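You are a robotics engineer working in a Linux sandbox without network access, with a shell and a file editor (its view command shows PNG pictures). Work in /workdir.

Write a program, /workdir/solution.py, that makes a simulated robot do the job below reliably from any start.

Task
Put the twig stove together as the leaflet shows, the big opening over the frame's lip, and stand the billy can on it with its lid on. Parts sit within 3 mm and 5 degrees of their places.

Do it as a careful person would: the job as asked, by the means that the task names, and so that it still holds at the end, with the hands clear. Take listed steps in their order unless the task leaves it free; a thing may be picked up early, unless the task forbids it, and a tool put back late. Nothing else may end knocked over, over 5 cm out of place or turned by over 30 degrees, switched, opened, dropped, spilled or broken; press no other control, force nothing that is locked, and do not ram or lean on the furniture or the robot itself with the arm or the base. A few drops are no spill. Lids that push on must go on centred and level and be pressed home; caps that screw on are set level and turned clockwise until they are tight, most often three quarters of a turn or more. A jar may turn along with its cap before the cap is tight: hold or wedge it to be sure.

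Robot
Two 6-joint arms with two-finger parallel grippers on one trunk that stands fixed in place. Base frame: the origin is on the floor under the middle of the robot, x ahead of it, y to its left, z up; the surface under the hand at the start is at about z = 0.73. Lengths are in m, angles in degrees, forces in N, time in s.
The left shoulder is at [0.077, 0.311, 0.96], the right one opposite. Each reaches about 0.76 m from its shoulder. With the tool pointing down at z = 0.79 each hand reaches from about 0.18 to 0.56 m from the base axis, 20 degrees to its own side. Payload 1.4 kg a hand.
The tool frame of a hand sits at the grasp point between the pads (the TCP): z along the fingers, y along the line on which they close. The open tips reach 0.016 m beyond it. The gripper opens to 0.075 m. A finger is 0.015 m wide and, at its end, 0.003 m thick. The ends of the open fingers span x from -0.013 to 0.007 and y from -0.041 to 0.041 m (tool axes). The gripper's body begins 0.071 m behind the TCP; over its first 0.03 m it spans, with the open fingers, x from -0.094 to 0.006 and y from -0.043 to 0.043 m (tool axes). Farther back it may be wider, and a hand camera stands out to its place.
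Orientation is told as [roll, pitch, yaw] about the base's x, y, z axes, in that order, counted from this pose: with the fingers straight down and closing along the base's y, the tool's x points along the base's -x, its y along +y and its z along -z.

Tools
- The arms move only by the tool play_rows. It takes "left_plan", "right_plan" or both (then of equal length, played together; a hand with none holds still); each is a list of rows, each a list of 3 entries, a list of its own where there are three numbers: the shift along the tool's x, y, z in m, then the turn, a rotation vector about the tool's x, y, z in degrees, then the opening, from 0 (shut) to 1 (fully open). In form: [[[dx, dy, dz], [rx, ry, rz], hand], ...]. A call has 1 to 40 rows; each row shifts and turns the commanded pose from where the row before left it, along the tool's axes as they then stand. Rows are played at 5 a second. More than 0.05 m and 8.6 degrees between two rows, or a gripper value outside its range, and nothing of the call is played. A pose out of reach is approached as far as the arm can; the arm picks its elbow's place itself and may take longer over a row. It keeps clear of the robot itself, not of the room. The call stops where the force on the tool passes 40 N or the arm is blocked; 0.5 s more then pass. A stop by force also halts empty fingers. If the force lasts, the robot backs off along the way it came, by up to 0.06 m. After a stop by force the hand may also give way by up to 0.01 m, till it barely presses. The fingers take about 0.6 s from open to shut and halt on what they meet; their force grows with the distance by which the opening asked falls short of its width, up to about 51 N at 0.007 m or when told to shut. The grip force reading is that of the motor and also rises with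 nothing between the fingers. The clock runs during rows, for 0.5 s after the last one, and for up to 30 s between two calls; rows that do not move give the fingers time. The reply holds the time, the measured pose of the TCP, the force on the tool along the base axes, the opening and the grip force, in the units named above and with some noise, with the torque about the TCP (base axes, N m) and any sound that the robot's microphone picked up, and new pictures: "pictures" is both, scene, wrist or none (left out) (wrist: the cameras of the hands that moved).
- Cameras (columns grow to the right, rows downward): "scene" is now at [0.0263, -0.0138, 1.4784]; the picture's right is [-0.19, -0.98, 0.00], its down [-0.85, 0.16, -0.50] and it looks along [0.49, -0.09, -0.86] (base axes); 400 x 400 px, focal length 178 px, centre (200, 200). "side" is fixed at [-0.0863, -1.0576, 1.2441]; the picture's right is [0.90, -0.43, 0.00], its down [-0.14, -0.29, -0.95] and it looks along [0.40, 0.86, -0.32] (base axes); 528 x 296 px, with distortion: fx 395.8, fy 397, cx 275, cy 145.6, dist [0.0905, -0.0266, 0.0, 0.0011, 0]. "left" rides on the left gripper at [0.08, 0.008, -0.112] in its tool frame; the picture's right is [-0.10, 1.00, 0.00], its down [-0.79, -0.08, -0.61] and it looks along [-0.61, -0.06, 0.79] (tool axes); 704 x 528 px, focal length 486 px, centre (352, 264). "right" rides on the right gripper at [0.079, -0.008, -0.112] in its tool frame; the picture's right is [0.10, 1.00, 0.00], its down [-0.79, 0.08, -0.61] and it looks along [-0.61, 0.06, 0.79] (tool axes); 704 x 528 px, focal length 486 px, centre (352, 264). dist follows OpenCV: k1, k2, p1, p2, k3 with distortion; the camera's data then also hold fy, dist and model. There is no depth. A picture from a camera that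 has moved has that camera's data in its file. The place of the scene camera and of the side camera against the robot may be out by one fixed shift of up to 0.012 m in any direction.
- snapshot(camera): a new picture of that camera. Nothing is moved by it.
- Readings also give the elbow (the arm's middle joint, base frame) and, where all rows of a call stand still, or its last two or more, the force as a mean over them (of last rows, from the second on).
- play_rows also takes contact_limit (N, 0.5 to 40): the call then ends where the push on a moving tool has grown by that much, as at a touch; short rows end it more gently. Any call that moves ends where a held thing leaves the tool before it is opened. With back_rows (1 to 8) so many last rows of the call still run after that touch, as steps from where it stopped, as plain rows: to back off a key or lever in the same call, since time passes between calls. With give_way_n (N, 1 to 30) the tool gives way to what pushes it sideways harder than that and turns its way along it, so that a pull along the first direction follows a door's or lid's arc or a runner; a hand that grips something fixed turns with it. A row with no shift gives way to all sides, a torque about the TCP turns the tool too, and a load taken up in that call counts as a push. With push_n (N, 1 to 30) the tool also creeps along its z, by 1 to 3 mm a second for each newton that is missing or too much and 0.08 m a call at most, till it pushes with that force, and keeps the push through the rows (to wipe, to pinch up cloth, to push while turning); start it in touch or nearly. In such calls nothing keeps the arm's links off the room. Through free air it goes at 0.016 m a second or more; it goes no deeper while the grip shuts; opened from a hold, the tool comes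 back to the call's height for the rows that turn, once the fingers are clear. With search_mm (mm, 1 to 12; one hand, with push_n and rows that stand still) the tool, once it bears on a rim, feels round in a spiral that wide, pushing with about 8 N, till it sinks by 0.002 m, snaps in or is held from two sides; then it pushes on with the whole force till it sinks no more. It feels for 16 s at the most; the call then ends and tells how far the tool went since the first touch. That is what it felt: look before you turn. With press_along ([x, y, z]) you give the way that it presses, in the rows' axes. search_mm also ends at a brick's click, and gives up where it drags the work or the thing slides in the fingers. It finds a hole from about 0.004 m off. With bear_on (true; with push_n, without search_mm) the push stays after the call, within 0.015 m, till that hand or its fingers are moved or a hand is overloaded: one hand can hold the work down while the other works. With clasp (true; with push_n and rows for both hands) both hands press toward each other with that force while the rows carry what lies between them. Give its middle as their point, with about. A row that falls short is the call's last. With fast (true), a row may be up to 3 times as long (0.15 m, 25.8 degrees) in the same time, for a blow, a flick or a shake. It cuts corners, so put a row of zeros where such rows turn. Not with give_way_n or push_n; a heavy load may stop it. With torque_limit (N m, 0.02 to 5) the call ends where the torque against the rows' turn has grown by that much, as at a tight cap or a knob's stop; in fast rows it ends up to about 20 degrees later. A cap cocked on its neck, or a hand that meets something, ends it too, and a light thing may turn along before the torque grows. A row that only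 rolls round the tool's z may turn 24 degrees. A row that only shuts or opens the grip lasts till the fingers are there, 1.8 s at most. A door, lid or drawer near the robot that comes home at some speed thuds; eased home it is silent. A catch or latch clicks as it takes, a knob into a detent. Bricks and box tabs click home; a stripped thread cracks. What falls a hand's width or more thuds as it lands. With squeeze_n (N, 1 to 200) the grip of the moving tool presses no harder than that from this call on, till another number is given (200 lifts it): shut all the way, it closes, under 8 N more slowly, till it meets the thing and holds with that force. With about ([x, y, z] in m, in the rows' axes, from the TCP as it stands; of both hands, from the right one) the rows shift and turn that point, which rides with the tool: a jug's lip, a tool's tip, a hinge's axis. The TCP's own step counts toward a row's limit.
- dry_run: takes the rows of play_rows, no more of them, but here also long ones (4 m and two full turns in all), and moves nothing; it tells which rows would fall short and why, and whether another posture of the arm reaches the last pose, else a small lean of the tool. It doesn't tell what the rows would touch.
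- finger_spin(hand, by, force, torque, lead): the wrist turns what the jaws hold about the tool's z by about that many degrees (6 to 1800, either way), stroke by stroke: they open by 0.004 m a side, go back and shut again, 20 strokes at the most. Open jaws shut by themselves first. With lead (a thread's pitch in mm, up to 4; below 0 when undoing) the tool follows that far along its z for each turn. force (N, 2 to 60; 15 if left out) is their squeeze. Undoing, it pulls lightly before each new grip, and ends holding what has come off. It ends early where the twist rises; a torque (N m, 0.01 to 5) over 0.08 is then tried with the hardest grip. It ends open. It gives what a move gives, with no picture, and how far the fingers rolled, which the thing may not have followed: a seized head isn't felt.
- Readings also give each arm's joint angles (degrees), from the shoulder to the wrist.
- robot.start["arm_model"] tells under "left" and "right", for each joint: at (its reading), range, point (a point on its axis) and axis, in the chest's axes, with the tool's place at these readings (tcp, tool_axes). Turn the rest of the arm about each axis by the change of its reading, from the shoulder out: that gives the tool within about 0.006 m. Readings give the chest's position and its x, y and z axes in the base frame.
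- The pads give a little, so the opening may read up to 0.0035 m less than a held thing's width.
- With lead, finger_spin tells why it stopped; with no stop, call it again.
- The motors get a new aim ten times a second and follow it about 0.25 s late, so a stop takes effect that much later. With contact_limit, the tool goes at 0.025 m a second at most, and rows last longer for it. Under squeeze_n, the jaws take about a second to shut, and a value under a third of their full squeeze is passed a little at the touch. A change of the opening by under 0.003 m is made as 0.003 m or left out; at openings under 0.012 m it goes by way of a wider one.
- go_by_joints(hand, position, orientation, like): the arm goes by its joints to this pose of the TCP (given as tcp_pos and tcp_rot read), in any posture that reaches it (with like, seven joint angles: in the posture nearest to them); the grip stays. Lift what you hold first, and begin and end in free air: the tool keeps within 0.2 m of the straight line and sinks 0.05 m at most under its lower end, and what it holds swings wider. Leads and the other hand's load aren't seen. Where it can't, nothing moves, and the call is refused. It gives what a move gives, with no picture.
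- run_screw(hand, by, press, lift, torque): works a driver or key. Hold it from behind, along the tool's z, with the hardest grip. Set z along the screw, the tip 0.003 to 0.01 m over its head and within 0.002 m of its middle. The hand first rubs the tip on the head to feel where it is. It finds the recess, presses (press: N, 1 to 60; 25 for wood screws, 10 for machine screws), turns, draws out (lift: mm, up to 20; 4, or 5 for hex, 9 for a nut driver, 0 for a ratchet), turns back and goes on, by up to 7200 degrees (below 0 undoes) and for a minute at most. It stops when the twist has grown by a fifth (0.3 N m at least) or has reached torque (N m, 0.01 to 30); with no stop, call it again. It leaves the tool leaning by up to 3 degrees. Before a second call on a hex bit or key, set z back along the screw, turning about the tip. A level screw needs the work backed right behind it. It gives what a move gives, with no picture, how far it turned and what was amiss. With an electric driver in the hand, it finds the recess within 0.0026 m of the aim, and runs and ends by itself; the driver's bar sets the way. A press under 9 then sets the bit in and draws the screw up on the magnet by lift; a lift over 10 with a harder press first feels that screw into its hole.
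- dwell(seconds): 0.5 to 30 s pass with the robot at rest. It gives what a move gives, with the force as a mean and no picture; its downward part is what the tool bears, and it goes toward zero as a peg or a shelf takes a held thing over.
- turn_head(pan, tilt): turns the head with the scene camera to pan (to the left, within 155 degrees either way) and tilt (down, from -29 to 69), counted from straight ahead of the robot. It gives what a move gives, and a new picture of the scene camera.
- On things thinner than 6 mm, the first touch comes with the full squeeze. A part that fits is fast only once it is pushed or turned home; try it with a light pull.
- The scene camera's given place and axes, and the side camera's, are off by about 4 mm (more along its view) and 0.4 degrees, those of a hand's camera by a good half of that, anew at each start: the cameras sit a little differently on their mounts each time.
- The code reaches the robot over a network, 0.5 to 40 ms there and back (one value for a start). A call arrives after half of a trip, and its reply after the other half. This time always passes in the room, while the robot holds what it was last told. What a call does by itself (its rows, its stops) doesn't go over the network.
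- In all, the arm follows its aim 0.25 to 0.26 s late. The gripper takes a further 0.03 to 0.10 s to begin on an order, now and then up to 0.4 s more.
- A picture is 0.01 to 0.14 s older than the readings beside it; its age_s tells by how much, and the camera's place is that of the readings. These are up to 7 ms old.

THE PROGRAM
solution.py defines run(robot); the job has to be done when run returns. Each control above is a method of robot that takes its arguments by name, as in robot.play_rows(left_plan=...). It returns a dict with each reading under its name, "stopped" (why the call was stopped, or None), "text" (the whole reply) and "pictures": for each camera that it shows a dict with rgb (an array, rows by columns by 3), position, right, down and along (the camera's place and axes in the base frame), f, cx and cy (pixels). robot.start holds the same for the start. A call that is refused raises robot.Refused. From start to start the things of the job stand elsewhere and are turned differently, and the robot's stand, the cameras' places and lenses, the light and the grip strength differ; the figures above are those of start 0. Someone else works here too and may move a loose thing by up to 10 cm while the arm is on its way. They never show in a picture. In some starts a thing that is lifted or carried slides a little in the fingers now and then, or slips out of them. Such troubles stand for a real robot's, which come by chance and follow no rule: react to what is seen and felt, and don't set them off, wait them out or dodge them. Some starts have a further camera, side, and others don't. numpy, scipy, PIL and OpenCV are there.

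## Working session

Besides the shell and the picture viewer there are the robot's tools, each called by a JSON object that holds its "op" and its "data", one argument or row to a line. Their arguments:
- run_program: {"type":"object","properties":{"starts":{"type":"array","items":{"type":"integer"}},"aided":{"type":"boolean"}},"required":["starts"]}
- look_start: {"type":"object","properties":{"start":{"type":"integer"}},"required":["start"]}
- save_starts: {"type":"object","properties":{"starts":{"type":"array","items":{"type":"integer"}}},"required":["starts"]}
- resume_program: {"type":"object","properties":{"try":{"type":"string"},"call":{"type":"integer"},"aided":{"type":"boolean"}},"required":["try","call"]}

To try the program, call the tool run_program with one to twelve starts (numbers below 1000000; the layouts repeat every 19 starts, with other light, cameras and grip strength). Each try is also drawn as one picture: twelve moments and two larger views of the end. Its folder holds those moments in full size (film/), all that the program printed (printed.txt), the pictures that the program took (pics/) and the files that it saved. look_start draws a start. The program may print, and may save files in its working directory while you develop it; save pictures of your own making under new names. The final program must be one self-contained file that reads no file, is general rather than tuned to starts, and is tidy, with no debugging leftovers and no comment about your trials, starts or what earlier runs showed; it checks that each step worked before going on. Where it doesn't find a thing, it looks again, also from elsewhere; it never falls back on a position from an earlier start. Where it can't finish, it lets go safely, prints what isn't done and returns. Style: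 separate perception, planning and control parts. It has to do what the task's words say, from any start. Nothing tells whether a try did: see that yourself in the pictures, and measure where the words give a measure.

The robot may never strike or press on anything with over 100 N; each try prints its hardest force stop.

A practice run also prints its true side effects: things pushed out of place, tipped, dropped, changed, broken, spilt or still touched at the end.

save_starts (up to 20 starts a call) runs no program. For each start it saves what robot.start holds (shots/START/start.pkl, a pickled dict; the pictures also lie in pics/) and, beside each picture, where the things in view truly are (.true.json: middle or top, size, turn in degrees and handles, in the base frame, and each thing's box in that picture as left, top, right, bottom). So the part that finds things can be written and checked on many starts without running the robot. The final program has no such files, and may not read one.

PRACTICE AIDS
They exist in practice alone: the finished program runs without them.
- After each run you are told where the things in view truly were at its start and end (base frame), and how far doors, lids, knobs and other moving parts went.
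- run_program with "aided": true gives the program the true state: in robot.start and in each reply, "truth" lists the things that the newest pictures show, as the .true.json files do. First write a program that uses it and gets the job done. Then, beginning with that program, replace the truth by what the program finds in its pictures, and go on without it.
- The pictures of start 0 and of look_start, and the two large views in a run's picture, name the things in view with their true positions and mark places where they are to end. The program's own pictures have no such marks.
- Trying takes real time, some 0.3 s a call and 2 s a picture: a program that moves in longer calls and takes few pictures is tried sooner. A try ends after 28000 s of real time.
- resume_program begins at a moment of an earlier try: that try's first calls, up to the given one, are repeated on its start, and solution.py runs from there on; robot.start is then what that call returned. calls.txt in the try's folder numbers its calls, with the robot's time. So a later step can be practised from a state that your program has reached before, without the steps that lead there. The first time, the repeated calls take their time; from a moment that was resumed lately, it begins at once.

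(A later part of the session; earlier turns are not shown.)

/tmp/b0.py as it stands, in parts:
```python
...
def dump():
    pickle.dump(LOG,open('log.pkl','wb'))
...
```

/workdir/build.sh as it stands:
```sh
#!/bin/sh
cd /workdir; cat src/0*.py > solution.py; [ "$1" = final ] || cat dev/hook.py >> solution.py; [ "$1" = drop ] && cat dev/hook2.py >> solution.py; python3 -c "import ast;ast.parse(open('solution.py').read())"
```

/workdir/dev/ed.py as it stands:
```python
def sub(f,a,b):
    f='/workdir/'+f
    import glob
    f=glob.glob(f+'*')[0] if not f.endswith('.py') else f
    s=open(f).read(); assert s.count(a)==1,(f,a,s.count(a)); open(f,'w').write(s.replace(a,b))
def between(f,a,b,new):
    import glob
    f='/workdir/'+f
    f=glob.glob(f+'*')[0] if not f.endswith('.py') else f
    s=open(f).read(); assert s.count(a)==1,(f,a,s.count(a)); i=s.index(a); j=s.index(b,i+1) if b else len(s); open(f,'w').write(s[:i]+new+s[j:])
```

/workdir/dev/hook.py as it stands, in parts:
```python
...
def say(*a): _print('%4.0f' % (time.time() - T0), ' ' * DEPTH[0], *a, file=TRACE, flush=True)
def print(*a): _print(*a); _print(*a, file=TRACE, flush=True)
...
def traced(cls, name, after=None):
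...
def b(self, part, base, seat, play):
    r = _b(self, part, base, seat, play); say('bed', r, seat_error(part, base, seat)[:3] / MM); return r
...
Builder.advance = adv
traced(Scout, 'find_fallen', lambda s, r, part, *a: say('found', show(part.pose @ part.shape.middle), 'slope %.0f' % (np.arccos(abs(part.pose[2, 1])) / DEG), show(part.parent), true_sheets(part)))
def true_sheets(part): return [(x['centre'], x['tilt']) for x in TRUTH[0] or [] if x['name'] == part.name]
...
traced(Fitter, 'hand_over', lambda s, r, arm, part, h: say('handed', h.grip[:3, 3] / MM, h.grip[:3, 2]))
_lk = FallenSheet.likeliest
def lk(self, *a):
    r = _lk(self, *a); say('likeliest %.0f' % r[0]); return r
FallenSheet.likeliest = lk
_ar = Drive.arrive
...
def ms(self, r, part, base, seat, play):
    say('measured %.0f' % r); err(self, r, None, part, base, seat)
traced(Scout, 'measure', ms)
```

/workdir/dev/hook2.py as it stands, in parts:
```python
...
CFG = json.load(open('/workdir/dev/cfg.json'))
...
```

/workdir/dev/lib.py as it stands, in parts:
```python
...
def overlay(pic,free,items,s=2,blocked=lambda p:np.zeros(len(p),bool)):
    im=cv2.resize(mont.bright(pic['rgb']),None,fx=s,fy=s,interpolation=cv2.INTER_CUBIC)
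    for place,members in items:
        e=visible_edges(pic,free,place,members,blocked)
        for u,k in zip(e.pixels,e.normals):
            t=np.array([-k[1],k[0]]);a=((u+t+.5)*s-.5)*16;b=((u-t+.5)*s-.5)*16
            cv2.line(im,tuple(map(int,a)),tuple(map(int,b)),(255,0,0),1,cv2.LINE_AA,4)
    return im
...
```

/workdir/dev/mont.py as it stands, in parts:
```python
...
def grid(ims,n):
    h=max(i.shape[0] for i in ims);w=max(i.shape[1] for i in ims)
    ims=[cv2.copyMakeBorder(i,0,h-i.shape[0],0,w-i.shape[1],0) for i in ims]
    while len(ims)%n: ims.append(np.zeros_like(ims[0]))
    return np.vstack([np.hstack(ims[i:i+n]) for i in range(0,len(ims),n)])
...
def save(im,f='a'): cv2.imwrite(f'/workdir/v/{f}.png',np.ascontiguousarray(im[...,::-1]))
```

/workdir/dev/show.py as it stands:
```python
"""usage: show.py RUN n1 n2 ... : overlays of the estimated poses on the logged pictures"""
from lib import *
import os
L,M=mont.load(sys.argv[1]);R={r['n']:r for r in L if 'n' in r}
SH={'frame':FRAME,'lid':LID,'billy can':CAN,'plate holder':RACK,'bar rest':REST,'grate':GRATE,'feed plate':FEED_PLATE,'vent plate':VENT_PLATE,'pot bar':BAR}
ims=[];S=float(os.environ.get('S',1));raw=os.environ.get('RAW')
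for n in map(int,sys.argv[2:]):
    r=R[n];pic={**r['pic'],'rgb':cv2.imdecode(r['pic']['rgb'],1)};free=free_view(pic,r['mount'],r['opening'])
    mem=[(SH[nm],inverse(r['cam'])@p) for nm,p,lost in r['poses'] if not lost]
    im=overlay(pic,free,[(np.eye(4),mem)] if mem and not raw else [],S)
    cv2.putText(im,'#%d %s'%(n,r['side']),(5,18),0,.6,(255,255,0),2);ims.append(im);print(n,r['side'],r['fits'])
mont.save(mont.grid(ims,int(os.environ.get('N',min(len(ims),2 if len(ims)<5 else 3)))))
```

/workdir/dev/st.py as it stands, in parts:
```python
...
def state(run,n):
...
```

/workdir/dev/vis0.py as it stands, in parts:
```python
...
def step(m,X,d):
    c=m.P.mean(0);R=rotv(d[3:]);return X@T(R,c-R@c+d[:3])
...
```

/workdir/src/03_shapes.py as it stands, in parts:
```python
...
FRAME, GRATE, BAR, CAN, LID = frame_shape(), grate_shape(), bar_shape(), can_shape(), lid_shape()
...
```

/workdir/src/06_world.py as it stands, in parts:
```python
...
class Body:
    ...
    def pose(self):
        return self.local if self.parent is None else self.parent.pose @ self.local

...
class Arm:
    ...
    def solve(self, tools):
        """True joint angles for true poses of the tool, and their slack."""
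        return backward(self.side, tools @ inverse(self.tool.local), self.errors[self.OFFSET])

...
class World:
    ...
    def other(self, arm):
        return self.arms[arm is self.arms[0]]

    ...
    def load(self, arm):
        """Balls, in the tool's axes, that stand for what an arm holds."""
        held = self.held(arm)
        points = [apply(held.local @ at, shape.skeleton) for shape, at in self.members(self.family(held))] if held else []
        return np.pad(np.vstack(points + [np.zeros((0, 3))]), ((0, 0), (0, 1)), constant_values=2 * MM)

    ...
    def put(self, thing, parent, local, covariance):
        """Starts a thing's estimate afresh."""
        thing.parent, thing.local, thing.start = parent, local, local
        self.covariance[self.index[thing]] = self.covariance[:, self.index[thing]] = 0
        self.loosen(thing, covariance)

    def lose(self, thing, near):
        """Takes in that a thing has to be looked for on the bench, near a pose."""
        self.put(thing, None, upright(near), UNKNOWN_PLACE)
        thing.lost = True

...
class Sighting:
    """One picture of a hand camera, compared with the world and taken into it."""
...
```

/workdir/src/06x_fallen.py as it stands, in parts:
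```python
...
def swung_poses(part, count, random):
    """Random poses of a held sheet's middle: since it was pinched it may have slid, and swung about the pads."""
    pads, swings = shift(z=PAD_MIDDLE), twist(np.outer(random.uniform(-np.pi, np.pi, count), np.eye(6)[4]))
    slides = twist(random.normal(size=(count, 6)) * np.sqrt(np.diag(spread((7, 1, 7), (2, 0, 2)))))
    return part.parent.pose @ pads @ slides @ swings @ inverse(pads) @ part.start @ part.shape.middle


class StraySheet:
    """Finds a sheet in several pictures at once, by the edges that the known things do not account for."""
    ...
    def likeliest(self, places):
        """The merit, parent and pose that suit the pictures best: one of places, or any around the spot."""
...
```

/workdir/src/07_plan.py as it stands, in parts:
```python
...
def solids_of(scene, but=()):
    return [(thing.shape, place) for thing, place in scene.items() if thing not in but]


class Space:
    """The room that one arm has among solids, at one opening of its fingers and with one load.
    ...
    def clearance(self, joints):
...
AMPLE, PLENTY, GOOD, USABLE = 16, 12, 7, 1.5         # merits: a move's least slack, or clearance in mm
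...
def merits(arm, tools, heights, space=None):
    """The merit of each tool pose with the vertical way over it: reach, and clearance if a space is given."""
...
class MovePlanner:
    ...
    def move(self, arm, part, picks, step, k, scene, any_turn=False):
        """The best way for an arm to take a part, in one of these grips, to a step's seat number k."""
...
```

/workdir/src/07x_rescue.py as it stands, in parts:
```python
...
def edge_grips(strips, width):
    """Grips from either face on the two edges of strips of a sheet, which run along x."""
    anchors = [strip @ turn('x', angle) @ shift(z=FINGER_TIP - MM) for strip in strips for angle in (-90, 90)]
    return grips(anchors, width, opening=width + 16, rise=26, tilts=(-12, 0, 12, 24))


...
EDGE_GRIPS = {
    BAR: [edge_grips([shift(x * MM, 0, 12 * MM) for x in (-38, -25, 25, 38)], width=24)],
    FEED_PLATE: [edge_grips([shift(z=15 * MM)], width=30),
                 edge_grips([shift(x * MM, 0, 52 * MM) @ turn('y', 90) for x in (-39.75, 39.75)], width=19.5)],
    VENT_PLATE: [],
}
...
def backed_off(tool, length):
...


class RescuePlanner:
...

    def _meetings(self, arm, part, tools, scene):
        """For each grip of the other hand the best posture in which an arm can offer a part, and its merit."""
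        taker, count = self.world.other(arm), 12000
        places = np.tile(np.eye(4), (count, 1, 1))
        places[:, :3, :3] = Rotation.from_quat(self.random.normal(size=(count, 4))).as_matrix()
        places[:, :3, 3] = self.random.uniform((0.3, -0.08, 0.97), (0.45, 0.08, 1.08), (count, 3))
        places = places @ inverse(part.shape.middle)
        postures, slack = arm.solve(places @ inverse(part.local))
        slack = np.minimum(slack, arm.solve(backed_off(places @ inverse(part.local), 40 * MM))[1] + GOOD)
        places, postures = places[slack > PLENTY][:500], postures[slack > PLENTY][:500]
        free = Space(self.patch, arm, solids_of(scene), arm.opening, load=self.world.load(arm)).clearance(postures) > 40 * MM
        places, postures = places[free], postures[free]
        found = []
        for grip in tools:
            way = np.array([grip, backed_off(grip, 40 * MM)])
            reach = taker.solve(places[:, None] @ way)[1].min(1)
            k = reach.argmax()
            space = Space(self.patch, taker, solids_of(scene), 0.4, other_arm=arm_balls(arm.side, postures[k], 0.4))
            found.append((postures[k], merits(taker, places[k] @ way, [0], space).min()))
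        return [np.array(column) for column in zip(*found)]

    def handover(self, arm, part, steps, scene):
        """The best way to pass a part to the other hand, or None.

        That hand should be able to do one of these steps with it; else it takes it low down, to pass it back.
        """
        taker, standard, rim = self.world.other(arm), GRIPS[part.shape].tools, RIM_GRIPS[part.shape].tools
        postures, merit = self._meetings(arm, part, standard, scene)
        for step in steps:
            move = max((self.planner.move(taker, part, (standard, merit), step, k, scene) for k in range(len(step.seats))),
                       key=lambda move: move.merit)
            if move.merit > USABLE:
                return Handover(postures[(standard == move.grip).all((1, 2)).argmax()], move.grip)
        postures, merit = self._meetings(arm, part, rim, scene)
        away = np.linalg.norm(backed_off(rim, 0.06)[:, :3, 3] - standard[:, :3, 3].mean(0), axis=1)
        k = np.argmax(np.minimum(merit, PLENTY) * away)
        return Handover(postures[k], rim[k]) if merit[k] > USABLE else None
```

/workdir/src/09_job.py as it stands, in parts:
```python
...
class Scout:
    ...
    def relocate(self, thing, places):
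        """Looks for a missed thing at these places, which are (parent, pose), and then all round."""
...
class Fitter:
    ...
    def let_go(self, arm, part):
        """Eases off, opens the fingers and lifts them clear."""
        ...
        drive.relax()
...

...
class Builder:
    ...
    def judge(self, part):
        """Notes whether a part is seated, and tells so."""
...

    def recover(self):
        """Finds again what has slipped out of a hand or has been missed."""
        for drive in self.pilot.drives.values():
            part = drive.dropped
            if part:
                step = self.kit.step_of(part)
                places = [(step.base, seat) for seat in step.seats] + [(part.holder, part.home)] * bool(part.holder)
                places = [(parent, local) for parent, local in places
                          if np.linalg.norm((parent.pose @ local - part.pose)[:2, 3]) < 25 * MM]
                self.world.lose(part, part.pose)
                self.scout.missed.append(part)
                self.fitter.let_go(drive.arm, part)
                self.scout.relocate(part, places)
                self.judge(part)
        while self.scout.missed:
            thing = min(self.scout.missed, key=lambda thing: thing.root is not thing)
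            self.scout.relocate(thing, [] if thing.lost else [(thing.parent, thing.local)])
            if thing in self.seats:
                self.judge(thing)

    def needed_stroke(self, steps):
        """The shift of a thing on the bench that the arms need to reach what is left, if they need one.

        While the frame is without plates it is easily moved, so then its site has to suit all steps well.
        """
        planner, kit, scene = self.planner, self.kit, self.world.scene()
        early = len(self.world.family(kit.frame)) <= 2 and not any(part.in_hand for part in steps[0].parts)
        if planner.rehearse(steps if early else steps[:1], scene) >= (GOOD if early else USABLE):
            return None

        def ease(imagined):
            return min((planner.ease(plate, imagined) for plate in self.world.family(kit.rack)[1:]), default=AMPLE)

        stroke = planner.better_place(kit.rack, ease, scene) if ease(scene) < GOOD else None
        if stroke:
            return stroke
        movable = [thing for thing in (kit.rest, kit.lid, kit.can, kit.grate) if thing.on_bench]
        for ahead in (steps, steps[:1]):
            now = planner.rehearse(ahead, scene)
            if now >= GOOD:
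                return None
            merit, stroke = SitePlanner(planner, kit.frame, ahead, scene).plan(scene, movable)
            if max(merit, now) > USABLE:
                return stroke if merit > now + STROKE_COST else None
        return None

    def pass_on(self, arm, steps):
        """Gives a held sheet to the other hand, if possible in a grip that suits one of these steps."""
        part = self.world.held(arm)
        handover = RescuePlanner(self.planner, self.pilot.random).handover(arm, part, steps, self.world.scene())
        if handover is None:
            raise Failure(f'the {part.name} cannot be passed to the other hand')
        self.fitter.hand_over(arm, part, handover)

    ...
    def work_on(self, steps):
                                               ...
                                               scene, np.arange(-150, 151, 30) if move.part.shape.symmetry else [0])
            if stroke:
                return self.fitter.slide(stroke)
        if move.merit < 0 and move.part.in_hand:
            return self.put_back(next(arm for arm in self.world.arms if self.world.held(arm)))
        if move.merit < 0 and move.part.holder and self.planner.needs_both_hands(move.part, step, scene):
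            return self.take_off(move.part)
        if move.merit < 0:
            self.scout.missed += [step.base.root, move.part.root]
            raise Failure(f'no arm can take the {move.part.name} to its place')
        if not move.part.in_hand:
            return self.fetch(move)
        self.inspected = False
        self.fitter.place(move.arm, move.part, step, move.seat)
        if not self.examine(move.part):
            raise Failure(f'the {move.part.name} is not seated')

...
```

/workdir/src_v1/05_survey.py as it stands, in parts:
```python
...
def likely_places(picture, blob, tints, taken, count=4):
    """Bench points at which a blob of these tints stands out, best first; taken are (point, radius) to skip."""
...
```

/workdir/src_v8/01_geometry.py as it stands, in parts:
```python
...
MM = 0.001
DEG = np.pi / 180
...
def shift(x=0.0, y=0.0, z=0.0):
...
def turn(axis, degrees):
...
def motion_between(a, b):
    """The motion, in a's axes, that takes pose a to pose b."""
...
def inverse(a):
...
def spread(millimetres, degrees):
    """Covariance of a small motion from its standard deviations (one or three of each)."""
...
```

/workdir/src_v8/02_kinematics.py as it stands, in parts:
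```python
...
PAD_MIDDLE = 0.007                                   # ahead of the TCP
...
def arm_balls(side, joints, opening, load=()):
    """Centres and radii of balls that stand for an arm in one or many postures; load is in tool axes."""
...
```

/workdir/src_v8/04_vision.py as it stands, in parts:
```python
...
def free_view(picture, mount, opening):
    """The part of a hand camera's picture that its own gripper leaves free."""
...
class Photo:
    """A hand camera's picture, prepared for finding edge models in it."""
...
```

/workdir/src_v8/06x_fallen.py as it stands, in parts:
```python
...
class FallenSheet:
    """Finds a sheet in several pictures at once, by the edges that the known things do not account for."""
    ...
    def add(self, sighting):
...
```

```bash
cd /workdir/dev; cat > e.py <<'E'
from ed import *
between('src/09_', "    def recover(self):", "    def needed_stroke", '''    def likely_places(self, thing):
        """Where to look first for a missed thing, as (parent, pose): where it was, and a seat or its slot near there."""
        places = [(step.base, seat) for step in self.kit.steps if thing in step.parts for seat in step.seats]
        places += [(thing.holder, thing.home)] * bool(thing.holder)
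        near = [(parent, local) for parent, local in places
                if np.linalg.norm((parent.pose @ local - thing.pose)[:2, 3]) < 25 * MM and not thing.in_hand]
        return near if thing.lost else [(thing.parent, thing.local), *near]

    def recover(self):
        """Finds again what has slipped out of a hand or has been missed."""
        for drive in self.pilot.drives.values():
            part = drive.dropped
            if part:
                self.world.lose(part, part.pose)
                self.scout.missed.insert(0, part)
                self.fitter.let_go(drive.arm, part)
        while self.scout.missed:
            thing = min(self.scout.missed, key=lambda thing: thing.root is not thing)
            self.scout.relocate(thing, self.likely_places(thing))
            if thing in self.seats or any(thing in step.parts and thing.parent is step.base for step in self.kit.steps):
                self.judge(thing)

''')
sub('src/09_', "self.scout.missed += [step.base.root, move.part.root]", "self.scout.missed += [step.base.root, move.part.root, move.part]")
sub('src/09_', """        if handover is None:
            raise""", """        if handover is None:
            self.scout.missed.append(part)
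            raise""")
between('src/07x', "    def _meetings(self", "    def handover", '''    def _offers(self, arm, part, scene):
        """Poses in which an arm can offer a sheet so that its weight does not swing it, and postures; nearest first."""
        count = 20000
        middles = np.tile(np.eye(4), (count, 1, 1))
        middles[:, :3, :3] = Rotation.from_quat(self.random.normal(size=(count, 4))).as_matrix()
        middles[:, :3, 3] = self.random.uniform((0.3, -0.08, 0.97), (0.45, 0.08, 1.08), (count, 3))
        tools = middles @ inverse(part.local @ part.shape.middle)
        levers = np.cross(middles[:, :3, 3] - tools[:, :3, 3], tools[:, :3, 1])[:, 2]
        tools = np.vstack([[arm.tool.pose], tools[abs(levers) < 15 * MM]])
        postures, slack = arm.solve(tools)
        slack = np.minimum(slack, arm.solve(backed_off(tools, 40 * MM))[1] + GOOD)
        kept = np.flatnonzero(slack > PLENTY)[:600]
        space = Space(self.patch, arm, solids_of(scene), arm.opening, load=self.world.load(arm))
        kept = kept[space.clearance(postures[kept]) > 40 * MM]
        kept = kept[np.argsort(np.linalg.norm(postures[kept] - arm.joints, axis=1))]
        return tools[kept] @ part.local, postures[kept]

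    def _meetings(self, arm, part, tools, scene):
        """For each grip of the other hand the best posture in which an arm can offer a part, and its merit."""
        (places, postures), taker, found = self._offers(arm, part, scene), self.world.other(arm), []
        for grip in tools:
            way = np.array([grip, backed_off(grip, 40 * MM)])
            k = np.minimum(taker.solve(places[:, None] @ way)[1].min(1), AMPLE).argmax()
            space = Space(self.patch, taker, solids_of(scene), 0.4, other_arm=arm_balls(arm.side, postures[k], 0.4))
            found.append((postures[k], merits(taker, places[k] @ way, [0], space).min()))
        return [np.array(column) for column in zip(*found)]

''')
sub('dev/hook.py', "traced(Scout, 'find_fallen'", "traced(Scout, 'find_stray'")
sub('dev/hook.py', "_lk = FallenSheet.likeliest", "_lk = StraySheet.likeliest")
sub('dev/hook.py', "FallenSheet.likeliest = lk", "StraySheet.likeliest = lk")
sub('dev/hook.py', "say('measured %.0f' % r)", "say('measured', r)")
E
python3 e.py; cat hook2.py cfg.json; cat ../build.sh; cat dry.py | head -70
```

```text
# ---- drop tests: a sheet is let fall on purpose; the state can be saved and taken up again ----
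import json, os, re
CFG = json.load(open('/workdir/dev/cfg.json'))
START = int(re.search(r'start(\d+)', os.getcwd()).group(1))
CALLS = [0]; PICKED = []; ARMED = [None]; BUILDER = [None]
def dump_state(B, name='state.pkl'):
    W, K = B.world, B.kit; bodies = list(W.index)
    seat_id = lambda p, q: next(k for k, s in enumerate(K.step_of(p).seats) if s is q)
    pickle.dump(dict(cov=W.covariance, calls=CALLS[0],
        arms=[dict(read=a.read, errors=a.errors, opening=a.opening, mount=a.mount, tool=a.tool.local, camera=a.camera.local, lens=a.lens,
                   drive={k: v for k, v in vars(B.pilot.drives[a]).items() if k in ('command', 'aim', 'bias', 'width')}) for a in W.arms],
        things=[(None if t.parent is None else bodies.index(t.parent), t.local, t.lost, t.home) for t in K.things],
        seats={K.things.index(p): seat_id(p, q) for p, q in B.seats.items()}, patch=PATCH[0]), open(name, 'wb'))
    say('STATE saved at call', CALLS[0])
def load_state(B, path):
    S = pickle.load(open(path, 'rb')); W, K = B.world, B.kit; bodies = list(W.index)
    W.covariance[:] = S['cov']
    for a, s in zip(W.arms, S['arms']):
        a.read, a.errors, a.opening, a.mount, a.tool.local, a.camera.local, a.lens = (s[k] for k in ('read', 'errors', 'opening', 'mount', 'tool', 'camera', 'lens'))
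        a.correct(0); vars(B.pilot.drives[a]).update(s['drive'])
    for t, (p, local, lost, home) in zip(K.things, S['things']):
        t.parent, t.local, t.lost, t.home = None if p is None else bodies[p], local, lost, home
    for p, k in S['seats'].items(): B.seats[K.things[p]] = K.step_of(K.things[p]).seats[k]
    B.pilot.patch = Patch(*S['patch']); B.planner = BenchPlanner(W, B.pilot.patch)
PATCH = [None]; _pi = Patch.__init__
def pi(self, *a): PATCH[0] = a; _pi(self, *a)
Patch.__init__ = pi
_ga = Spy.__getattr__
def ga(self, n):
    g = _ga(self, n)
    def h(**k): CALLS[0] += 1; return g(**k)
    return h
Spy.__getattr__ = ga
_bi = Builder.__init__
def bi(self, robot):
    BUILDER[0] = self
    if CFG.get('resume'):
        start = robot.start; robot.start = pickle.load(open('/workdir/shots/0/start.pkl', 'rb')); _bi(self, robot); robot.start = start
        load_state(self, CFG['resume'][str(START)])
    else: _bi(self, robot)
Builder.__init__ = bi
_pk = Fitter.pick
def pk(self, arm, part, grip):
    _pk(self, arm, part, grip)
    if part.shape.sheet and part not in PICKED:
        PICKED.append(part); plan = CFG.get('drops', {}).get(str(START))
        if plan and plan[0] == len(PICKED) - 1 and not CFG.get('resume'): ARMED[0] = (arm, plan[1])
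Fitter.pick = pk
_pl = Drive._play
def pl(self, rows):
    if ARMED[0] and ARMED[0][0] is self.arm and len(rows) > 8:
        k = ARMED[0][1]; ARMED[0] = None; side = self.arm.side; say('DROP at row', k)
        plan = [[r[:3].tolist(), (r[3:] / DEG).tolist(), 0.0 if i < k else 0.13] for i, r in enumerate(rows[:k + 2])]
        self.robot.play_rows(**{side + '_plan': plan})
        reply = self.robot.play_rows(**{side + '_plan': [[[0, 0, 0], [0, 0, 0], 0.0]] * 3})
        for r in rows[k + 2:][::-1]: self.command = self.command @ inverse(twist(r))
        self.world.take_reading(self.arm, reading(reply, side)); self.width = reply[side + '_grip_width']; self.aim = self.arm.joints
        dump_state(BUILDER[0])
        if CFG.get('look'): look_round(BUILDER[0], self)
        raise Failure('dropped on purpose')
    try: _pl(self, rows)
    except Failure:
        if self.dropped and not os.path.exists('state.pkl'): dump_state(BUILDER[0])
        raise
Drive._play = pl
def look_round(B, drive):
    part = drive.dropped; middle = (part.pose + part.holder.pose @ part.home) / 2
    B.world.put(part, None, upright(part.pose), UNKNOWN_PLACE); part.lost = True
    B.fitter.let_go(drive.arm, part)
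    disc = Shape(); disc.circle((0, 0, 0), 130); disc.circle((0, 0, 30), 60)
    area = Thing('area', disc, None); area.local = on_bench(*middle[:2, 3], 0); eyes = []
    for _ in range(5):
        B.scout.view_whole(area, eyes).check([]); LOG[-1]['area'] = area.local; LOG[-1]['part'] = B.kit.things.index(part)
    B.scout._overview()
    say('TRUTH', [(x['name'], x['centre'], x['yaw'], x['tilt']) for x in TRUTH[0] if ('plate' in x['name'] or 'bar' in x['name'])])
    raise StopIteration
_jd = Builder.judge; FELL = []
def jd(self, part):
    r = _jd(self, part)
    if r and CFG.get('stop') and part in FELL: say('SEATED', part.name); raise StopIteration
    return r
Builder.judge = jd
_rc = Builder.recover
def rc(self):
    FELL.extend(d.dropped for d in self.pilot.drives.values() if d.dropped); _rc(self)
Builder.recover = rc
{"resume": {"100": "/workdir/runs/022_start100/state.pkl", "101": "/workdir/runs/022_start101/state.pkl", "102": "/workdir/runs/022_start102/state.pkl", "103": "/workdir/runs/022_start103/state.pkl", "104": "/workdir/runs/022_start104/state.pkl", "105": "/workdir/runs/022_start105/state.pkl", "106": "/workdir/runs/022_start106/state.pkl", "107": "/workdir/runs/022_start107/state.pkl", "109": "/workdir/runs/022_start109/state.pkl", "110": "/workdir/runs/022_start110/state.pkl", "111": "/workdir/runs/022_start111/state.pkl"}, "stop": 1}#!/bin/sh
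cd /workdir; cat src/0*.py > solution.py; [ "$1" = final ] || cat dev/hook.py >> solution.py; [ "$1" = drop ] && cat dev/hook2.py >> solution.py; python3 -c "import ast;ast.parse(open('solution.py').read())"
"""dry.py SEED LAYOUT... : the builder's decisions with a teleporting fitter; SEED>0 moves one thing by 5-10 cm at a random time; LAYOUT>=19: mixed layout"""
from fake import *
class R: start=pickle.load(open('/workdir/shots/0/start.pkl','rb'))
class Tele:
    def __init__(s,B): s.W=B.world;s.o=[];s.B=B
    def pick(s,arm,part,grip): part.parent,part.local=arm.tool,inverse(grip);s.o.append(f'{part.name[0]}{arm.side[0].upper()}{tilt(grip):.0f}')
    def place(s,arm,part,step,seat):
        m=merits(arm,(step.base.pose@seat@inverse(part.local))[None],[0,step.fitting.depth+HOVER])[0];s.o[-1]+='/%.0f'%m;part.parent,part.local=step.base,seat
    def set_down(s,arm,part,place): part.parent,part.local=None,place;s.o.append('down')
    def slide(s,k): s.o.append('[%s %s d%.0f r%.0f%s]'%(k.thing.name,k.arm.side[0],np.linalg.norm((k.goal-k.thing.pose)[:2,3])/MM,yaw_of(inverse(k.thing.pose)@k.goal),''));k.thing.local=k.goal@shift(*rng.normal(size=2)*2.5*MM)@turn('z',rng.normal()*2)
ALL=[layout(k) for k in range(19)]
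def mixed(s):
    r=np.random.default_rng(s);mid=lambda o:np.mean([p[:3,3] for p in o.values()],0)*(1,1,0)
    while True:
        c=mid(ALL[r.integers(19)]);o={}
        for k in ALL[0]:
            l=ALL[r.integers(19)];o[k]=shift(*(c-mid(l)))@l[k]@turn('z',r.normal()*5)
        P={k:apply(p,np.vstack([sh.skeleton@at[:3,:3].T+at[:3,3] for sh,at in ([(SH[k],I4)]+[(BAR,q) for q in REST_SLOTS]*(k=='rest'))]))[:,:2] for k,p in o.items()}
        if all(cdist(P[a],P[b]).min()>.025 and np.linalg.norm((o[a]-o[b])[:2,3])>.1 for a,b in itertools.combinations(o,2)) and max(p[0,3] for p in o.values())<.67 and o['rack'][0,3]<.57: return o
def setup(s):
    o=ALL[s] if s<19 else mixed(s);B=Builder(R);K=B.kit
    for k,t in dict(frame=K.frame,can=K.can,lid=K.lid,rack=K.rack,rest=K.rest,grate=K.grate).items(): t.local=t.home=o[k];t.lost=False
    for a in B.world.arms: B.world.take_reading(a,forward(a.side,PARKED[a.side]).tool)
    B.pilot.patch=Patch([apply(t.pose,t.shape.skeleton)[:,:2] for t in K.things[:6]],min(t['centre'][1] for t in kin.things(s)['flower head'])-.04 if s<19 else 0)
    B.planner=BenchPlanner(B.world,B.pilot.patch);B.fitter=Tele(B);return B
def disturb(B):
    K=B.kit;t=[K.frame,K.can,K.lid,K.grate,K.frame][rng.integers(5)]
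    for _ in range(200*t.on_bench):
        a=rng.uniform(0,7);p=shift(*rng.uniform(.05,.1)*np.array([np.cos(a),np.sin(a)]))@t.pose
        if B.planner.room_for(t,p[None],B.world.scene())[0]>8*MM: B.fitter.o.append(f'<{t.name} to {p[:2,3].round(2)}>');t.local=p;break
if __name__=='__main__':
  seed=int(sys.argv[1])
  for s in map(int,sys.argv[2:]):
    rng=np.random.default_rng(seed*100+s);t0=time.time();B=setup(s);F=B.fitter;when=rng.integers(3) if seed else -1
    try:
        for n in range(40):
            if n==when: disturb(B)
            if not B.open_steps(): F.o.append('DONE at %s'%(B.kit.frame.pose[:2,3]/MM).round());break
            B.work_on(B.open_steps())
    except Failure as f: F.o.append('FAIL '+str(f))
    print(s,*F.o,'%.0fs'%(time.time()-t0),flush=True)
```

```bash
cd /workdir/dev; cat > t10.py <<'E'
from st import *
run='035_start140'
for ns in ((95,96),(97,98),(101,102),(104,105)):
    S=None
    for n in ns:
        B,r=state(run,n);W=B.world;K=B.kit;arm=next(a for a in W.arms if a.side==r['side']);giver=W.other(arm)
        pic={**r['pic'],'rgb':cv2.imdecode(r['pic']['rgb'],1)}
        arm.mount=r['mount'];arm.lens=pic;arm.camera.local=inverse(arm.tool.pose)@r['cam']
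        bar=next(b for b in K.bars if b.parent is not K.rest)
        g=EDGE_GRIPS[BAR][0].tools; g=g[np.argmin([np.linalg.norm(t[:3,3]/MM-(-38,15,12))+10*np.linalg.norm(t[:3,2]-(0,-1,0)) for t in g])]
        res=[]
        W.put(bar,giver.tool,inverse(g),spread(2,2));bar.lost=True
        s=Sighting.__new__(Sighting);s.world,s.arm=W,arm;s.photo=Photo(pic,free_view(pic,arm.mount,arm.opening))
        N=StraySheet(W,bar,np.random.default_rng(0));N.views=S.views if S else [];N.add(s);S=N
    for flip in (0,180):
        bar.start=inverse(g@turn('z',flip));t0=time.time()
        m,par,local=S.likeliest([]);e=motion_between(inverse(local),g@turn('z',flip))
        print(ns,flip,'merit %.0f'%m,e[:3]/MM,e[3:]/DEG,'%.0fs'%(time.time()-t0))
E
OMP_NUM_THREADS=1 python3 t10.py; grep -H "^ *[0-9]*  *found\|DROP" ../runs/022_start1*/trace.txt | head -30; for s in 100 101 102 103 104 105 106 107 109 110 111; do echo $s $(grep "  pick " ../runs/022_start$s/trace.txt | tail -1); done
```

```text
(95, 96) 0 merit 3 [ 10.2049   3.0381 -10.4309] [  28.6189 -147.7141   10.0341] 2s
(95, 96) 180 merit 5 [-16.7166  -3.9408 -15.8652] [  7.1467   8.1481 -11.4733] 2s
(97, 98) 0 merit 6 [-17.6211  -2.9998 -19.6155] [   0.9998 -176.74      9.1864] 2s
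(97, 98) 180 merit 5 [-19.9972 -10.0291 -24.4975] [ 1.0115  1.9032 -0.9552] 2s
(101, 102) 0 merit 2 [-12.1228   0.2808  -1.7   ] [ 20.4466 -43.1617   8.2621] 1s
(101, 102) 180 merit 4 [-27.6177 -11.1146  22.2904] [ -5.8898 142.0719  29.6887] 2s
(104, 105) 0 merit -10 [  0.92    -1.6138 -16.1531] [  1.387  -33.5487  -9.1321] 2s
(104, 105) 180 merit 0 [-1.7739  0.7662 41.4211] [-14.0451 130.5588 -14.1456] 3s
../runs/022_start100/trace.txt: 363    DROP at row 2
../runs/022_start101/trace.txt: 456    DROP at row 4
../runs/022_start102/trace.txt: 460    DROP at row 1
../runs/022_start103/trace.txt: 550    DROP at row 3
../runs/022_start104/trace.txt: 628    DROP at row 2
../runs/022_start105/trace.txt: 554    DROP at row 4
../runs/022_start106/trace.txt: 903    DROP at row 2
../runs/022_start107/trace.txt: 629    DROP at row 3
../runs/022_start109/trace.txt: 817    DROP at row 4
../runs/022_start110/trace.txt:1072    DROP at row 1
../runs/022_start111/trace.txt:1031    DROP at row 3
100 323 pick left vent plate tilt28
101 427 pick left vent plate tilt43
102 429 pick left vent plate tilt50
103 524 pick left vent plate tilt10
104 606 pick left vent plate tilt10
105 514 pick left vent plate tilt36
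106 879 pick left feed plate tilt28
107 608 pick left feed plate tilt28
109 800 pick left pot bar tilt28
110 1047 pick right pot bar tilt50
111 1004 pick left pot bar tilt28
```

```bash
cd /workdir/dev; cat > t11.py <<'E'
from st import *
run='035_start140';ims=[]
for n in (95,96,99,101,104,105):
    B,r=state(run,n);W=B.world;K=B.kit;arm=next(a for a in W.arms if a.side==r['side']);giver=W.other(arm)
    pic={**r['pic'],'rgb':cv2.imdecode(r['pic']['rgb'],1)}
    g=EDGE_GRIPS[BAR][0].tools; g=g[np.argmin([np.linalg.norm(t[:3,3]/MM-(-38,15,12))+10*np.linalg.norm(t[:3,2]-(0,-1,0)) for t in g])]
    P=shift(z=PAD_MIDDLE+8*MM)
    mem=[(BAR,inverse(r['cam'])@giver.tool.pose@P@turn('y',a)@inverse(P)@inverse(g)) for a in (0,90)]
    ims.append(overlay(pic,free_view(pic,r['mount'],r['opening']),[(np.eye(4),[m]) for m in mem],1))
    print(n,[x['centre'] for x in r['truth'] if x['name']=='pot bar'],giver.tool.pose[:3,3],giver.tool.pose[:3,2])
mont.save(mont.grid(ims,3))
E
OMP_NUM_THREADS=1 python3 t11.py
```

```text
95 [[0.3, 0.002, 0.747], [0.37, 0.044, 0.793]] [0.3523 0.0611 0.8446] [-0.0296  0.0213 -0.9993]
96 [[0.3, 0.002, 0.747], [0.372, 0.045, 0.797]] [0.3538 0.0622 0.8483] [-0.0226  0.0286 -0.9993]
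99 [[0.3, 0.002, 0.747], [0.355, 0.074, 1.009]] [0.3733 0.0159 1.0207] [-0.2452  0.73   -0.6379]
101 [[0.3, 0.002, 0.747], [0.437, 0.015, 0.926]] [ 0.4522 -0.0355  0.9556] [-0.0732  0.5246 -0.8482]
104 [[0.3, 0.002, 0.747], [0.47, 0.003, 0.995]] [ 0.4558 -0.0596  1.0222] [ 0.61    0.7847 -0.1104]
105 [[0.3, 0.002, 0.747], [0.47, 0.003, 0.995]] [ 0.4548 -0.0598  1.0276] [ 0.6108  0.7856 -0.0989]
```

View /workdir/v/a.png

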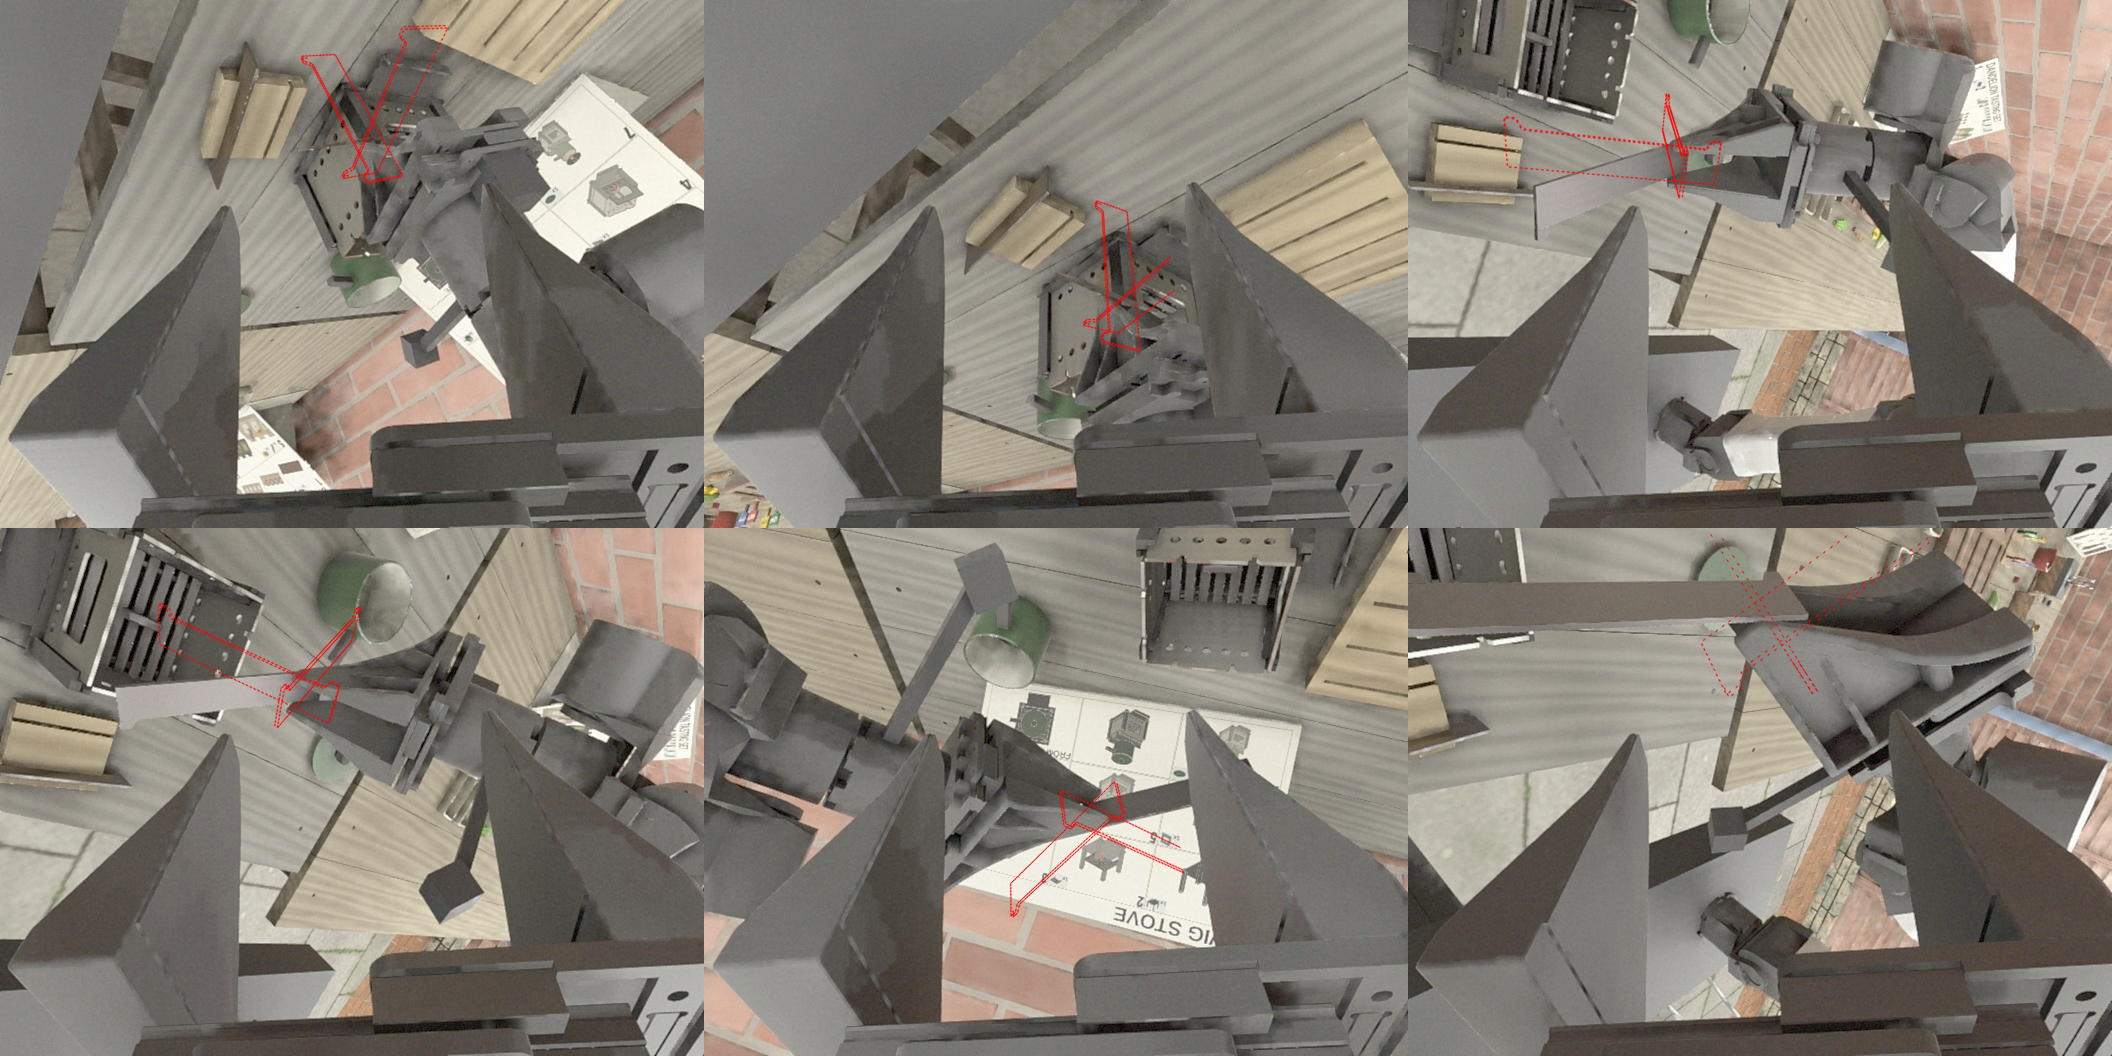

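```bash
cd /workdir/dev; cat > e.py <<'E'
from ed import *
sub('src/06x', "spread((7, 1, 7), (2, 0, 2))", "spread((10, 1.5, 10), (2, 0, 2))")
sub('dev/hook2.py', "t.parent, t.local, t.lost, t.home = None if p is None else bodies[p], local, lost, home", "t.parent, t.local, t.lost, t.home = None if p is None else bodies[p], local, lost, home; t.start = local")
E
python3 e.py; cat >> hook2.py <<'E'
if CFG.get('far'): EDGE_GRIPS[BAR] = [edge_grips([shift(x * MM, 0, 12 * MM) for x in (-47, 47)], width=24)]
E
python3 - <<'E'
import json
c=json.load(open('cfg.json'));c['far']=1;json.dump(c,open('cfg.json','w'))
E
cd ..; ./build.sh drop; ls runs/022_start109; tail -3 runs/022_start109/calls.txt | cut -c1-100
```

```text
calls.txt
fallen.pkl
film
film.png
log.pkl
pics
printed.txt
solution.py
state.pkl
trace.txt
259 491.1 s play_rows
260 495.2 s play_rows
261 496.3 s turn_head
```

{"op": "resume_program", "data": {
  "try": "022_start109",
  "call": 246,
  "aided": true
}}

```text
start 109: the program ran to its end; ended at 902 s after 150 calls; force stops 0; side effects: none; picture: runs/036_start109/film.png
truly, at the start (base frame, m): stove frame middle [0.499, -0.038, 0.78], turned -87.0 degrees; fire grate middle [0.324, -0.148, 0.749], turned 137.0 degrees; feed plate middle [0.465, 0.185, 0.786], turned -67.0 degrees; vent plate middle [0.512, 0.204, 0.786], turned -67.0 degrees; vent plate middle [0.558, 0.223, 0.786], turned -67.0 degrees; vent plate middle [0.604, 0.242, 0.786], turned -67.0 degrees; pot bar middle [0.315, 0.027, 0.747], turned -86.0 degrees; pot bar middle [0.357, 0.03, 0.747], turned -86.0 degrees; billy can middle [0.519, -0.189, 0.764], turned -154.0 degrees; billy lid middle [0.342, -0.303, 0.745], turned -123.0 degrees; flower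 head middle [0.307, 0.475, 0.738], turned -86.0 degrees; flower head middle [0.307, 0.41, 0.738], turned -95.0 degrees; flower head middle [0.37, 0.475, 0.738], turned 93.0 degrees; flower head middle [0.37, 0.41, 0.738], turned -86.0 degrees; flower head middle [0.433, 0.475, 0.738], turned -95.0 degrees; cell tray middle [0.355, 0.615, 0.739], turned -92.0 degrees
truly, at the end (base frame, m): stove frame middle [0.47, -0.004, 0.78], turned -75.0 degrees; fire grate middle [0.488, 0.001, 0.761], turned 105.0 degrees; feed plate middle [0.437, -0.012, 0.792], turned -75.0 degrees; vent plate middle [0.501, -0.049, 0.792], turned 15.0 degrees; vent plate middle [0.538, 0.015, 0.792], turned -75.0 degrees; vent plate middle [0.474, 0.052, 0.792], turned 15.0 degrees; pot bar middle [0.318, 0.028, 0.747], turned -88.0 degrees; pot bar middle [0.51, 0.008, 0.843], turned -75.0 degrees; billy can middle [0.519, -0.189, 0.764], turned -154.0 degrees; billy lid middle [0.342, -0.303, 0.745], turned -123.0 degrees; bar rest middle [0.338, 0.029, 0.738], turned -88.0 degrees; plate holder middle [0.52, 0.205, 0.741], turned -48.0 degrees; stove leaflet middle [0.788, 0.107, 0.863], turned -96.0 degrees; drier end middle [0.542, 0.392, 0.828], turned -90.0 degrees; flower head middle [0.433, 0.41, 0.738], turned 93.0 degrees; end holder middle [0.542, 0.42, 0.743], turned -90.0 degrees
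Setback: the pot bar is nowhere to be seen.
Setback: the pot bar is nowhere to be seen.
```

```bash
cd /workdir; cut -c1-170 runs/036_start109/trace.txt | grep -v "settle\|sink" | head -90
```

```text
 485  relocate pot bar 
 491   #1 r rest*:0.67n384 d1.4,0.2 | bar:0.66n139 d4.4,4.3 | frame*:0.81n525 d0.5,0.1 | holder:0.99n236 d0.7,0.2
 496   #2 r rest*:0.61/0.62n383 d1.6,0.2 | bar:0.37/0.74n139 d9.1,4.2 | frame*:0.78n435 d3.3,0.3 | holder:0.93n141 d1.2,0.3
 496   find_stray pot bar 
 500    #3 l frame*:0.78n991 d1.5,0.1 | lid:0.77n80 d1.5,0.1 | can:0.82n262 d0.4,0.0 | holder:0.87n151 d1.7,0.2 | rest*:0.81n289 d0.3,0.0
 506    #4 l frame*:0.81n744 d2.5,0.3 | lid:0.01/0.33n41 (-0.0) | can:0.87n290 d1.9,0.2 | holder:0.91n141 d0.8,0.1 | rest*:0.84n289 d0.3,0.0
 513    #5 r frame*:0.82n812 d1.8,0.2 | holder:0.99n158 d0.8,0.1 | rest*:0.76n286 d0.2,0.0
 517    #6 l frame*:0.83n822 d2.4,0.2 | can:0.84n324 d1.0,0.2 | holder:0.87n160 d0.2,0.0 | rest*:0.85n289 d0.2,0.0
 530    likeliest 64
 530    found tilt90 slope 0  [([0.314, 0.027, 0.747], 0), ([0.354, 0.028, 0.747], 90)]
 530  take_up pot bar left m7 grip [-45.5  14.8  12. ] [-0.2 -1.  -0. ] tool z [-0.   0.2 -1. ] open 40
 530   hover left tilt12 30.0 533.3
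 542   #7 l bar:0.93n165 d4.8,0.9 | frame*:0.69n283 d1.5,0.1 | rest*:0.90n105 d1.1,0.1
 544   #8 l bar:0.92n165 d1.6,0.2 | frame*:0.65n218 d0.4,0.0 | rest*:0.85n92 d0.5,0.0
 547   arrive True [-1.  -0.4  0.5]
 553   TRUE move of bar rest [3. 1. 0.] -88.0
 553   width 23.2
 560  after take_up: width 23.2 [([0.318, 0.028, 0.747], 0), ([0.352, 0.032, 0.843], 89)]
 560  relocate pot bar 
 568   #9 r bar:0.69n168 d14.3,13.1 | frame*:0.82n778 d1.6,0.2 | holder:0.67n102 d1.4,0.2 | rest*:0.87n243 d0.5,0.1
 579   #10 r bar:0.56/0.61n147 d3.1,2.8 | frame*:0.83n636 d2.6,0.3 | holder:0.90n67 d1.6,0.2 | rest*:0.91n274 d1.1,0.1
 579   find_stray pot bar 
 593    #11 r frame*:0.79n825 d1.6,0.2 | holder:0.62n67 d1.7,0.2 | rest*:0.95n61 d0.4,0.0
 598    #12 r frame*:0.79n712 d1.1,0.1 | rest*:0.84n257 d1.1,0.2
 609    #13 r frame*:0.76n919 d0.1,0.0 | holder:0.85n253 d1.0,0.1 | rest*:0.85n183 d0.3,0.1
 618    #14 r frame*:0.76n533 d1.3,0.1 | holder:0.70n147 d1.7,0.2 | rest*:0.87n291 d0.4,0.1
 622    likeliest 23
 634    #15 r frame*:0.84n374 d1.1,0.1 | holder:0.87n156 d1.0,0.1 | rest*:0.83n288 d0.4,0.1
 640    #16 r frame*:0.86n593 d1.6,0.2 | holder:0.89n117 d2.0,0.2 | rest*:0.74n225 d0.3,0.1
 646    likeliest 30
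 660    !! rebase [-13.3  14.   -7.   25.4  -1.3  42. ]
 661    #17 r frame*:0.83n744 d0.8,0.1 | holder:0.70n179 d0.9,0.2 | rest*:0.74n202 d0.2,0.0
 673    #18 r frame*:0.79n681 d1.2,0.1 | holder:0.96n155 d0.5,0.0 | rest*:0.77n168 d0.4,0.0
 677    likeliest 36
 677    found tilt88 slope 2  [([0.318, 0.028, 0.747], 0), ([0.352, 0.029, 0.847], 90)]
 677  put_back left 
 678   hand_over left pot bar 
 693    relocate pot bar 
 697     #19 r bar:0.85n159 d0.0,0.0 | frame*:0.77n411 d0.5,0.0 | holder:0.82n163 d1.0,0.1 | rest*:0.96n291 d0.3,0.0
 706     #20 r bar:0.87n156 d7.9,3.5 | frame*:0.84n1111 d1.2,0.1 | holder:0.90n271 d0.3,0.0 | rest*:0.87n258 d0.3,0.0
 711     #21 r bar:0.88n159 d2.9,3.1 | frame*:0.80n1231 d5.0,0.5 | can:0.86n52 d1.4,0.2 | holder:0.85n233 d1.9,0.1 | rest*:0.95n55 d0.3,0.0
 711     find_stray pot bar 
 715      #22 r frame*:0.78n766 d1.3,0.1 | holder:0.72n266 d1.2,0.1 | rest*:0.86n261 d0.2,0.0
 719      #23 r frame*:0.77n1652 d0.9,0.1 | holder:0.84n235 d0.9,0.1 | rest*:0.70n34 d0.0,0.0
 724      #24 r frame*:0.78n781 d0.7,0.1 | holder:0.92n229 d0.9,0.1 | rest*:0.94n293 d0.3,0.0
 738      #25 r frame*:0.80n1814 d1.8,0.2 | holder:0.82n302 d1.1,0.1 | rest*:0.90n129 d0.2,0.0
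 742      likeliest 4
 750      #26 r frame*:0.87n82 d0.9,0.1 | holder:0.97n162 d0.9,0.1 | rest*:0.98n159 d0.1,0.0
 753      #27 r holder:0.94n120 d3.4,0.2 | rest*:0.98n219 d0.3,0.0
 758      likeliest 7
 773      #28 r frame*:0.63n1218 d1.8,0.2 | can:0.88n243 d0.9,0.1 | holder:0.97n124 d1.0,0.1
 777      #29 r frame*:0.78n2037 d1.0,0.1 | holder:0.91n259 d0.3,0.0 | rest*:0.73n60 d0.2,0.0
 784      likeliest 5
Setback: the pot bar is nowhere to be seen.
 784  put_back left 
 785   hand_over left pot bar 
 799    relocate pot bar 
 805     #30 r bar:0.79n157 d7.8,6.6 | frame*:0.82n1022 d1.7,0.2 | holder:0.77n247 d0.6,0.1 | rest*:0.84n265 d0.2,0.0
 815     #31 r bar:0.83n160 d3.9,4.2 | holder:0.97n77 d2.5,0.2 | rest*:0.95n219 d0.7,0.0
 815     find_stray pot bar 
 819      #32 r frame*:0.67n50 d0.4,0.0 | holder:0.97n156 d1.1,0.1 | rest*:0.81n171 d0.1,0.0
 824      #33 r frame*:0.79n1859 d1.7,0.2 | holder:0.90n303 d0.1,0.0 | rest*:0.90n100 d0.2,0.0
 836      #34 r frame*:0.76n729 d1.2,0.1 | holder:0.81n233 d0.8,0.1 | rest*:0.85n291 d0.1,0.0
 840      #35 r frame*:0.75n1831 d0.4,0.0 | holder:0.86n186 d0.4,0.0
 843      likeliest 10
 849      #36 r frame*:0.81n770 d0.9,0.1 | holder:0.94n229 d1.0,0.1 | rest*:0.77n264 d0.1,0.0
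 852      #37 r frame*:0.79n122 d1.1,0.1 | holder:0.97n186 d1.8,0.1 | rest*:0.89n257 d0.1,0.0
 855      likeliest 13
 871      #38 r frame*:0.77n271 d0.7,0.1 | holder:0.91n255 d0.8,0.1 | rest*:0.94n287 d0.1,0.0
 875      #39 r holder:0.99n40 d2.4,0.2
 881      likeliest 10
Setback: the pot bar is nowhere to be seen.
 881  put_back left 
 882   hand_over left pot bar 
 891    relocate pot bar 
 895     #40 r bar:0.84n160 d6.3,4.2 | frame*:0.78n221 d0.9,0.1 | holder:0.97n104 d1.9,0.2 | rest*:0.92n254 d0.1,0.0
 903     #41 r bar:0.76n158 d2.9,0.3 | frame*:0.79n941 d0.7,0.1 | holder:0.90n251 d0.8,0.1 | rest*:1.00n88 d0.2,0.0
 913    arrive True [ 2.2 -0.8  1.4]
 914    width 1.9
 920    handed [64.   0.   7.8] [-1.  0. -0.]
 920  relocate pot bar 
 936   #42 l bar:0.90n158 d4.2,0.5 | frame*:0.85n1685 d2.0,0.2 | lid:0.77n178 d4.2,0.3 | can:0.77n241 d1.0,0.2
 945   #43 l bar:0.88n159 d2.3,0.7 | frame*:0.84n1079 d1.3,0.1 | can:0.87n333 d1.8,0.1 | holder:1.00n51 d0.2,0.0
 945  put_back right 
 945   hand_over right pot bar 
 951    relocate pot bar 
 957     #44 l bar:0.81n166 d2.8,1.7 | frame*:0.85n1561 d2.6,0.3 | lid:0.92n165 d2.6,0.2 | can:0.90n263 d0.9,0.1 | rest*:0.65n62 d0.1,0.0
 962     #45 l bar:0.87n162 d0.7,1.4 | frame*:0.89n296 d0.7,0.1 | lid:0.79n200 d1.3,0.1 | can:0.83n256 d0.2,0.1 | rest*:0.98n43 d0.1,0.0
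 981    arrive True [-0.3 -1.  -0.8]
 983    width 1.1
```

```bash
cd /workdir/dev; N=4 S=0.75 python3 show.py 036_start109 9 10 11 12 19 20 21 22 23 24 25 26 >/dev/null
```

```text
(no output)
```

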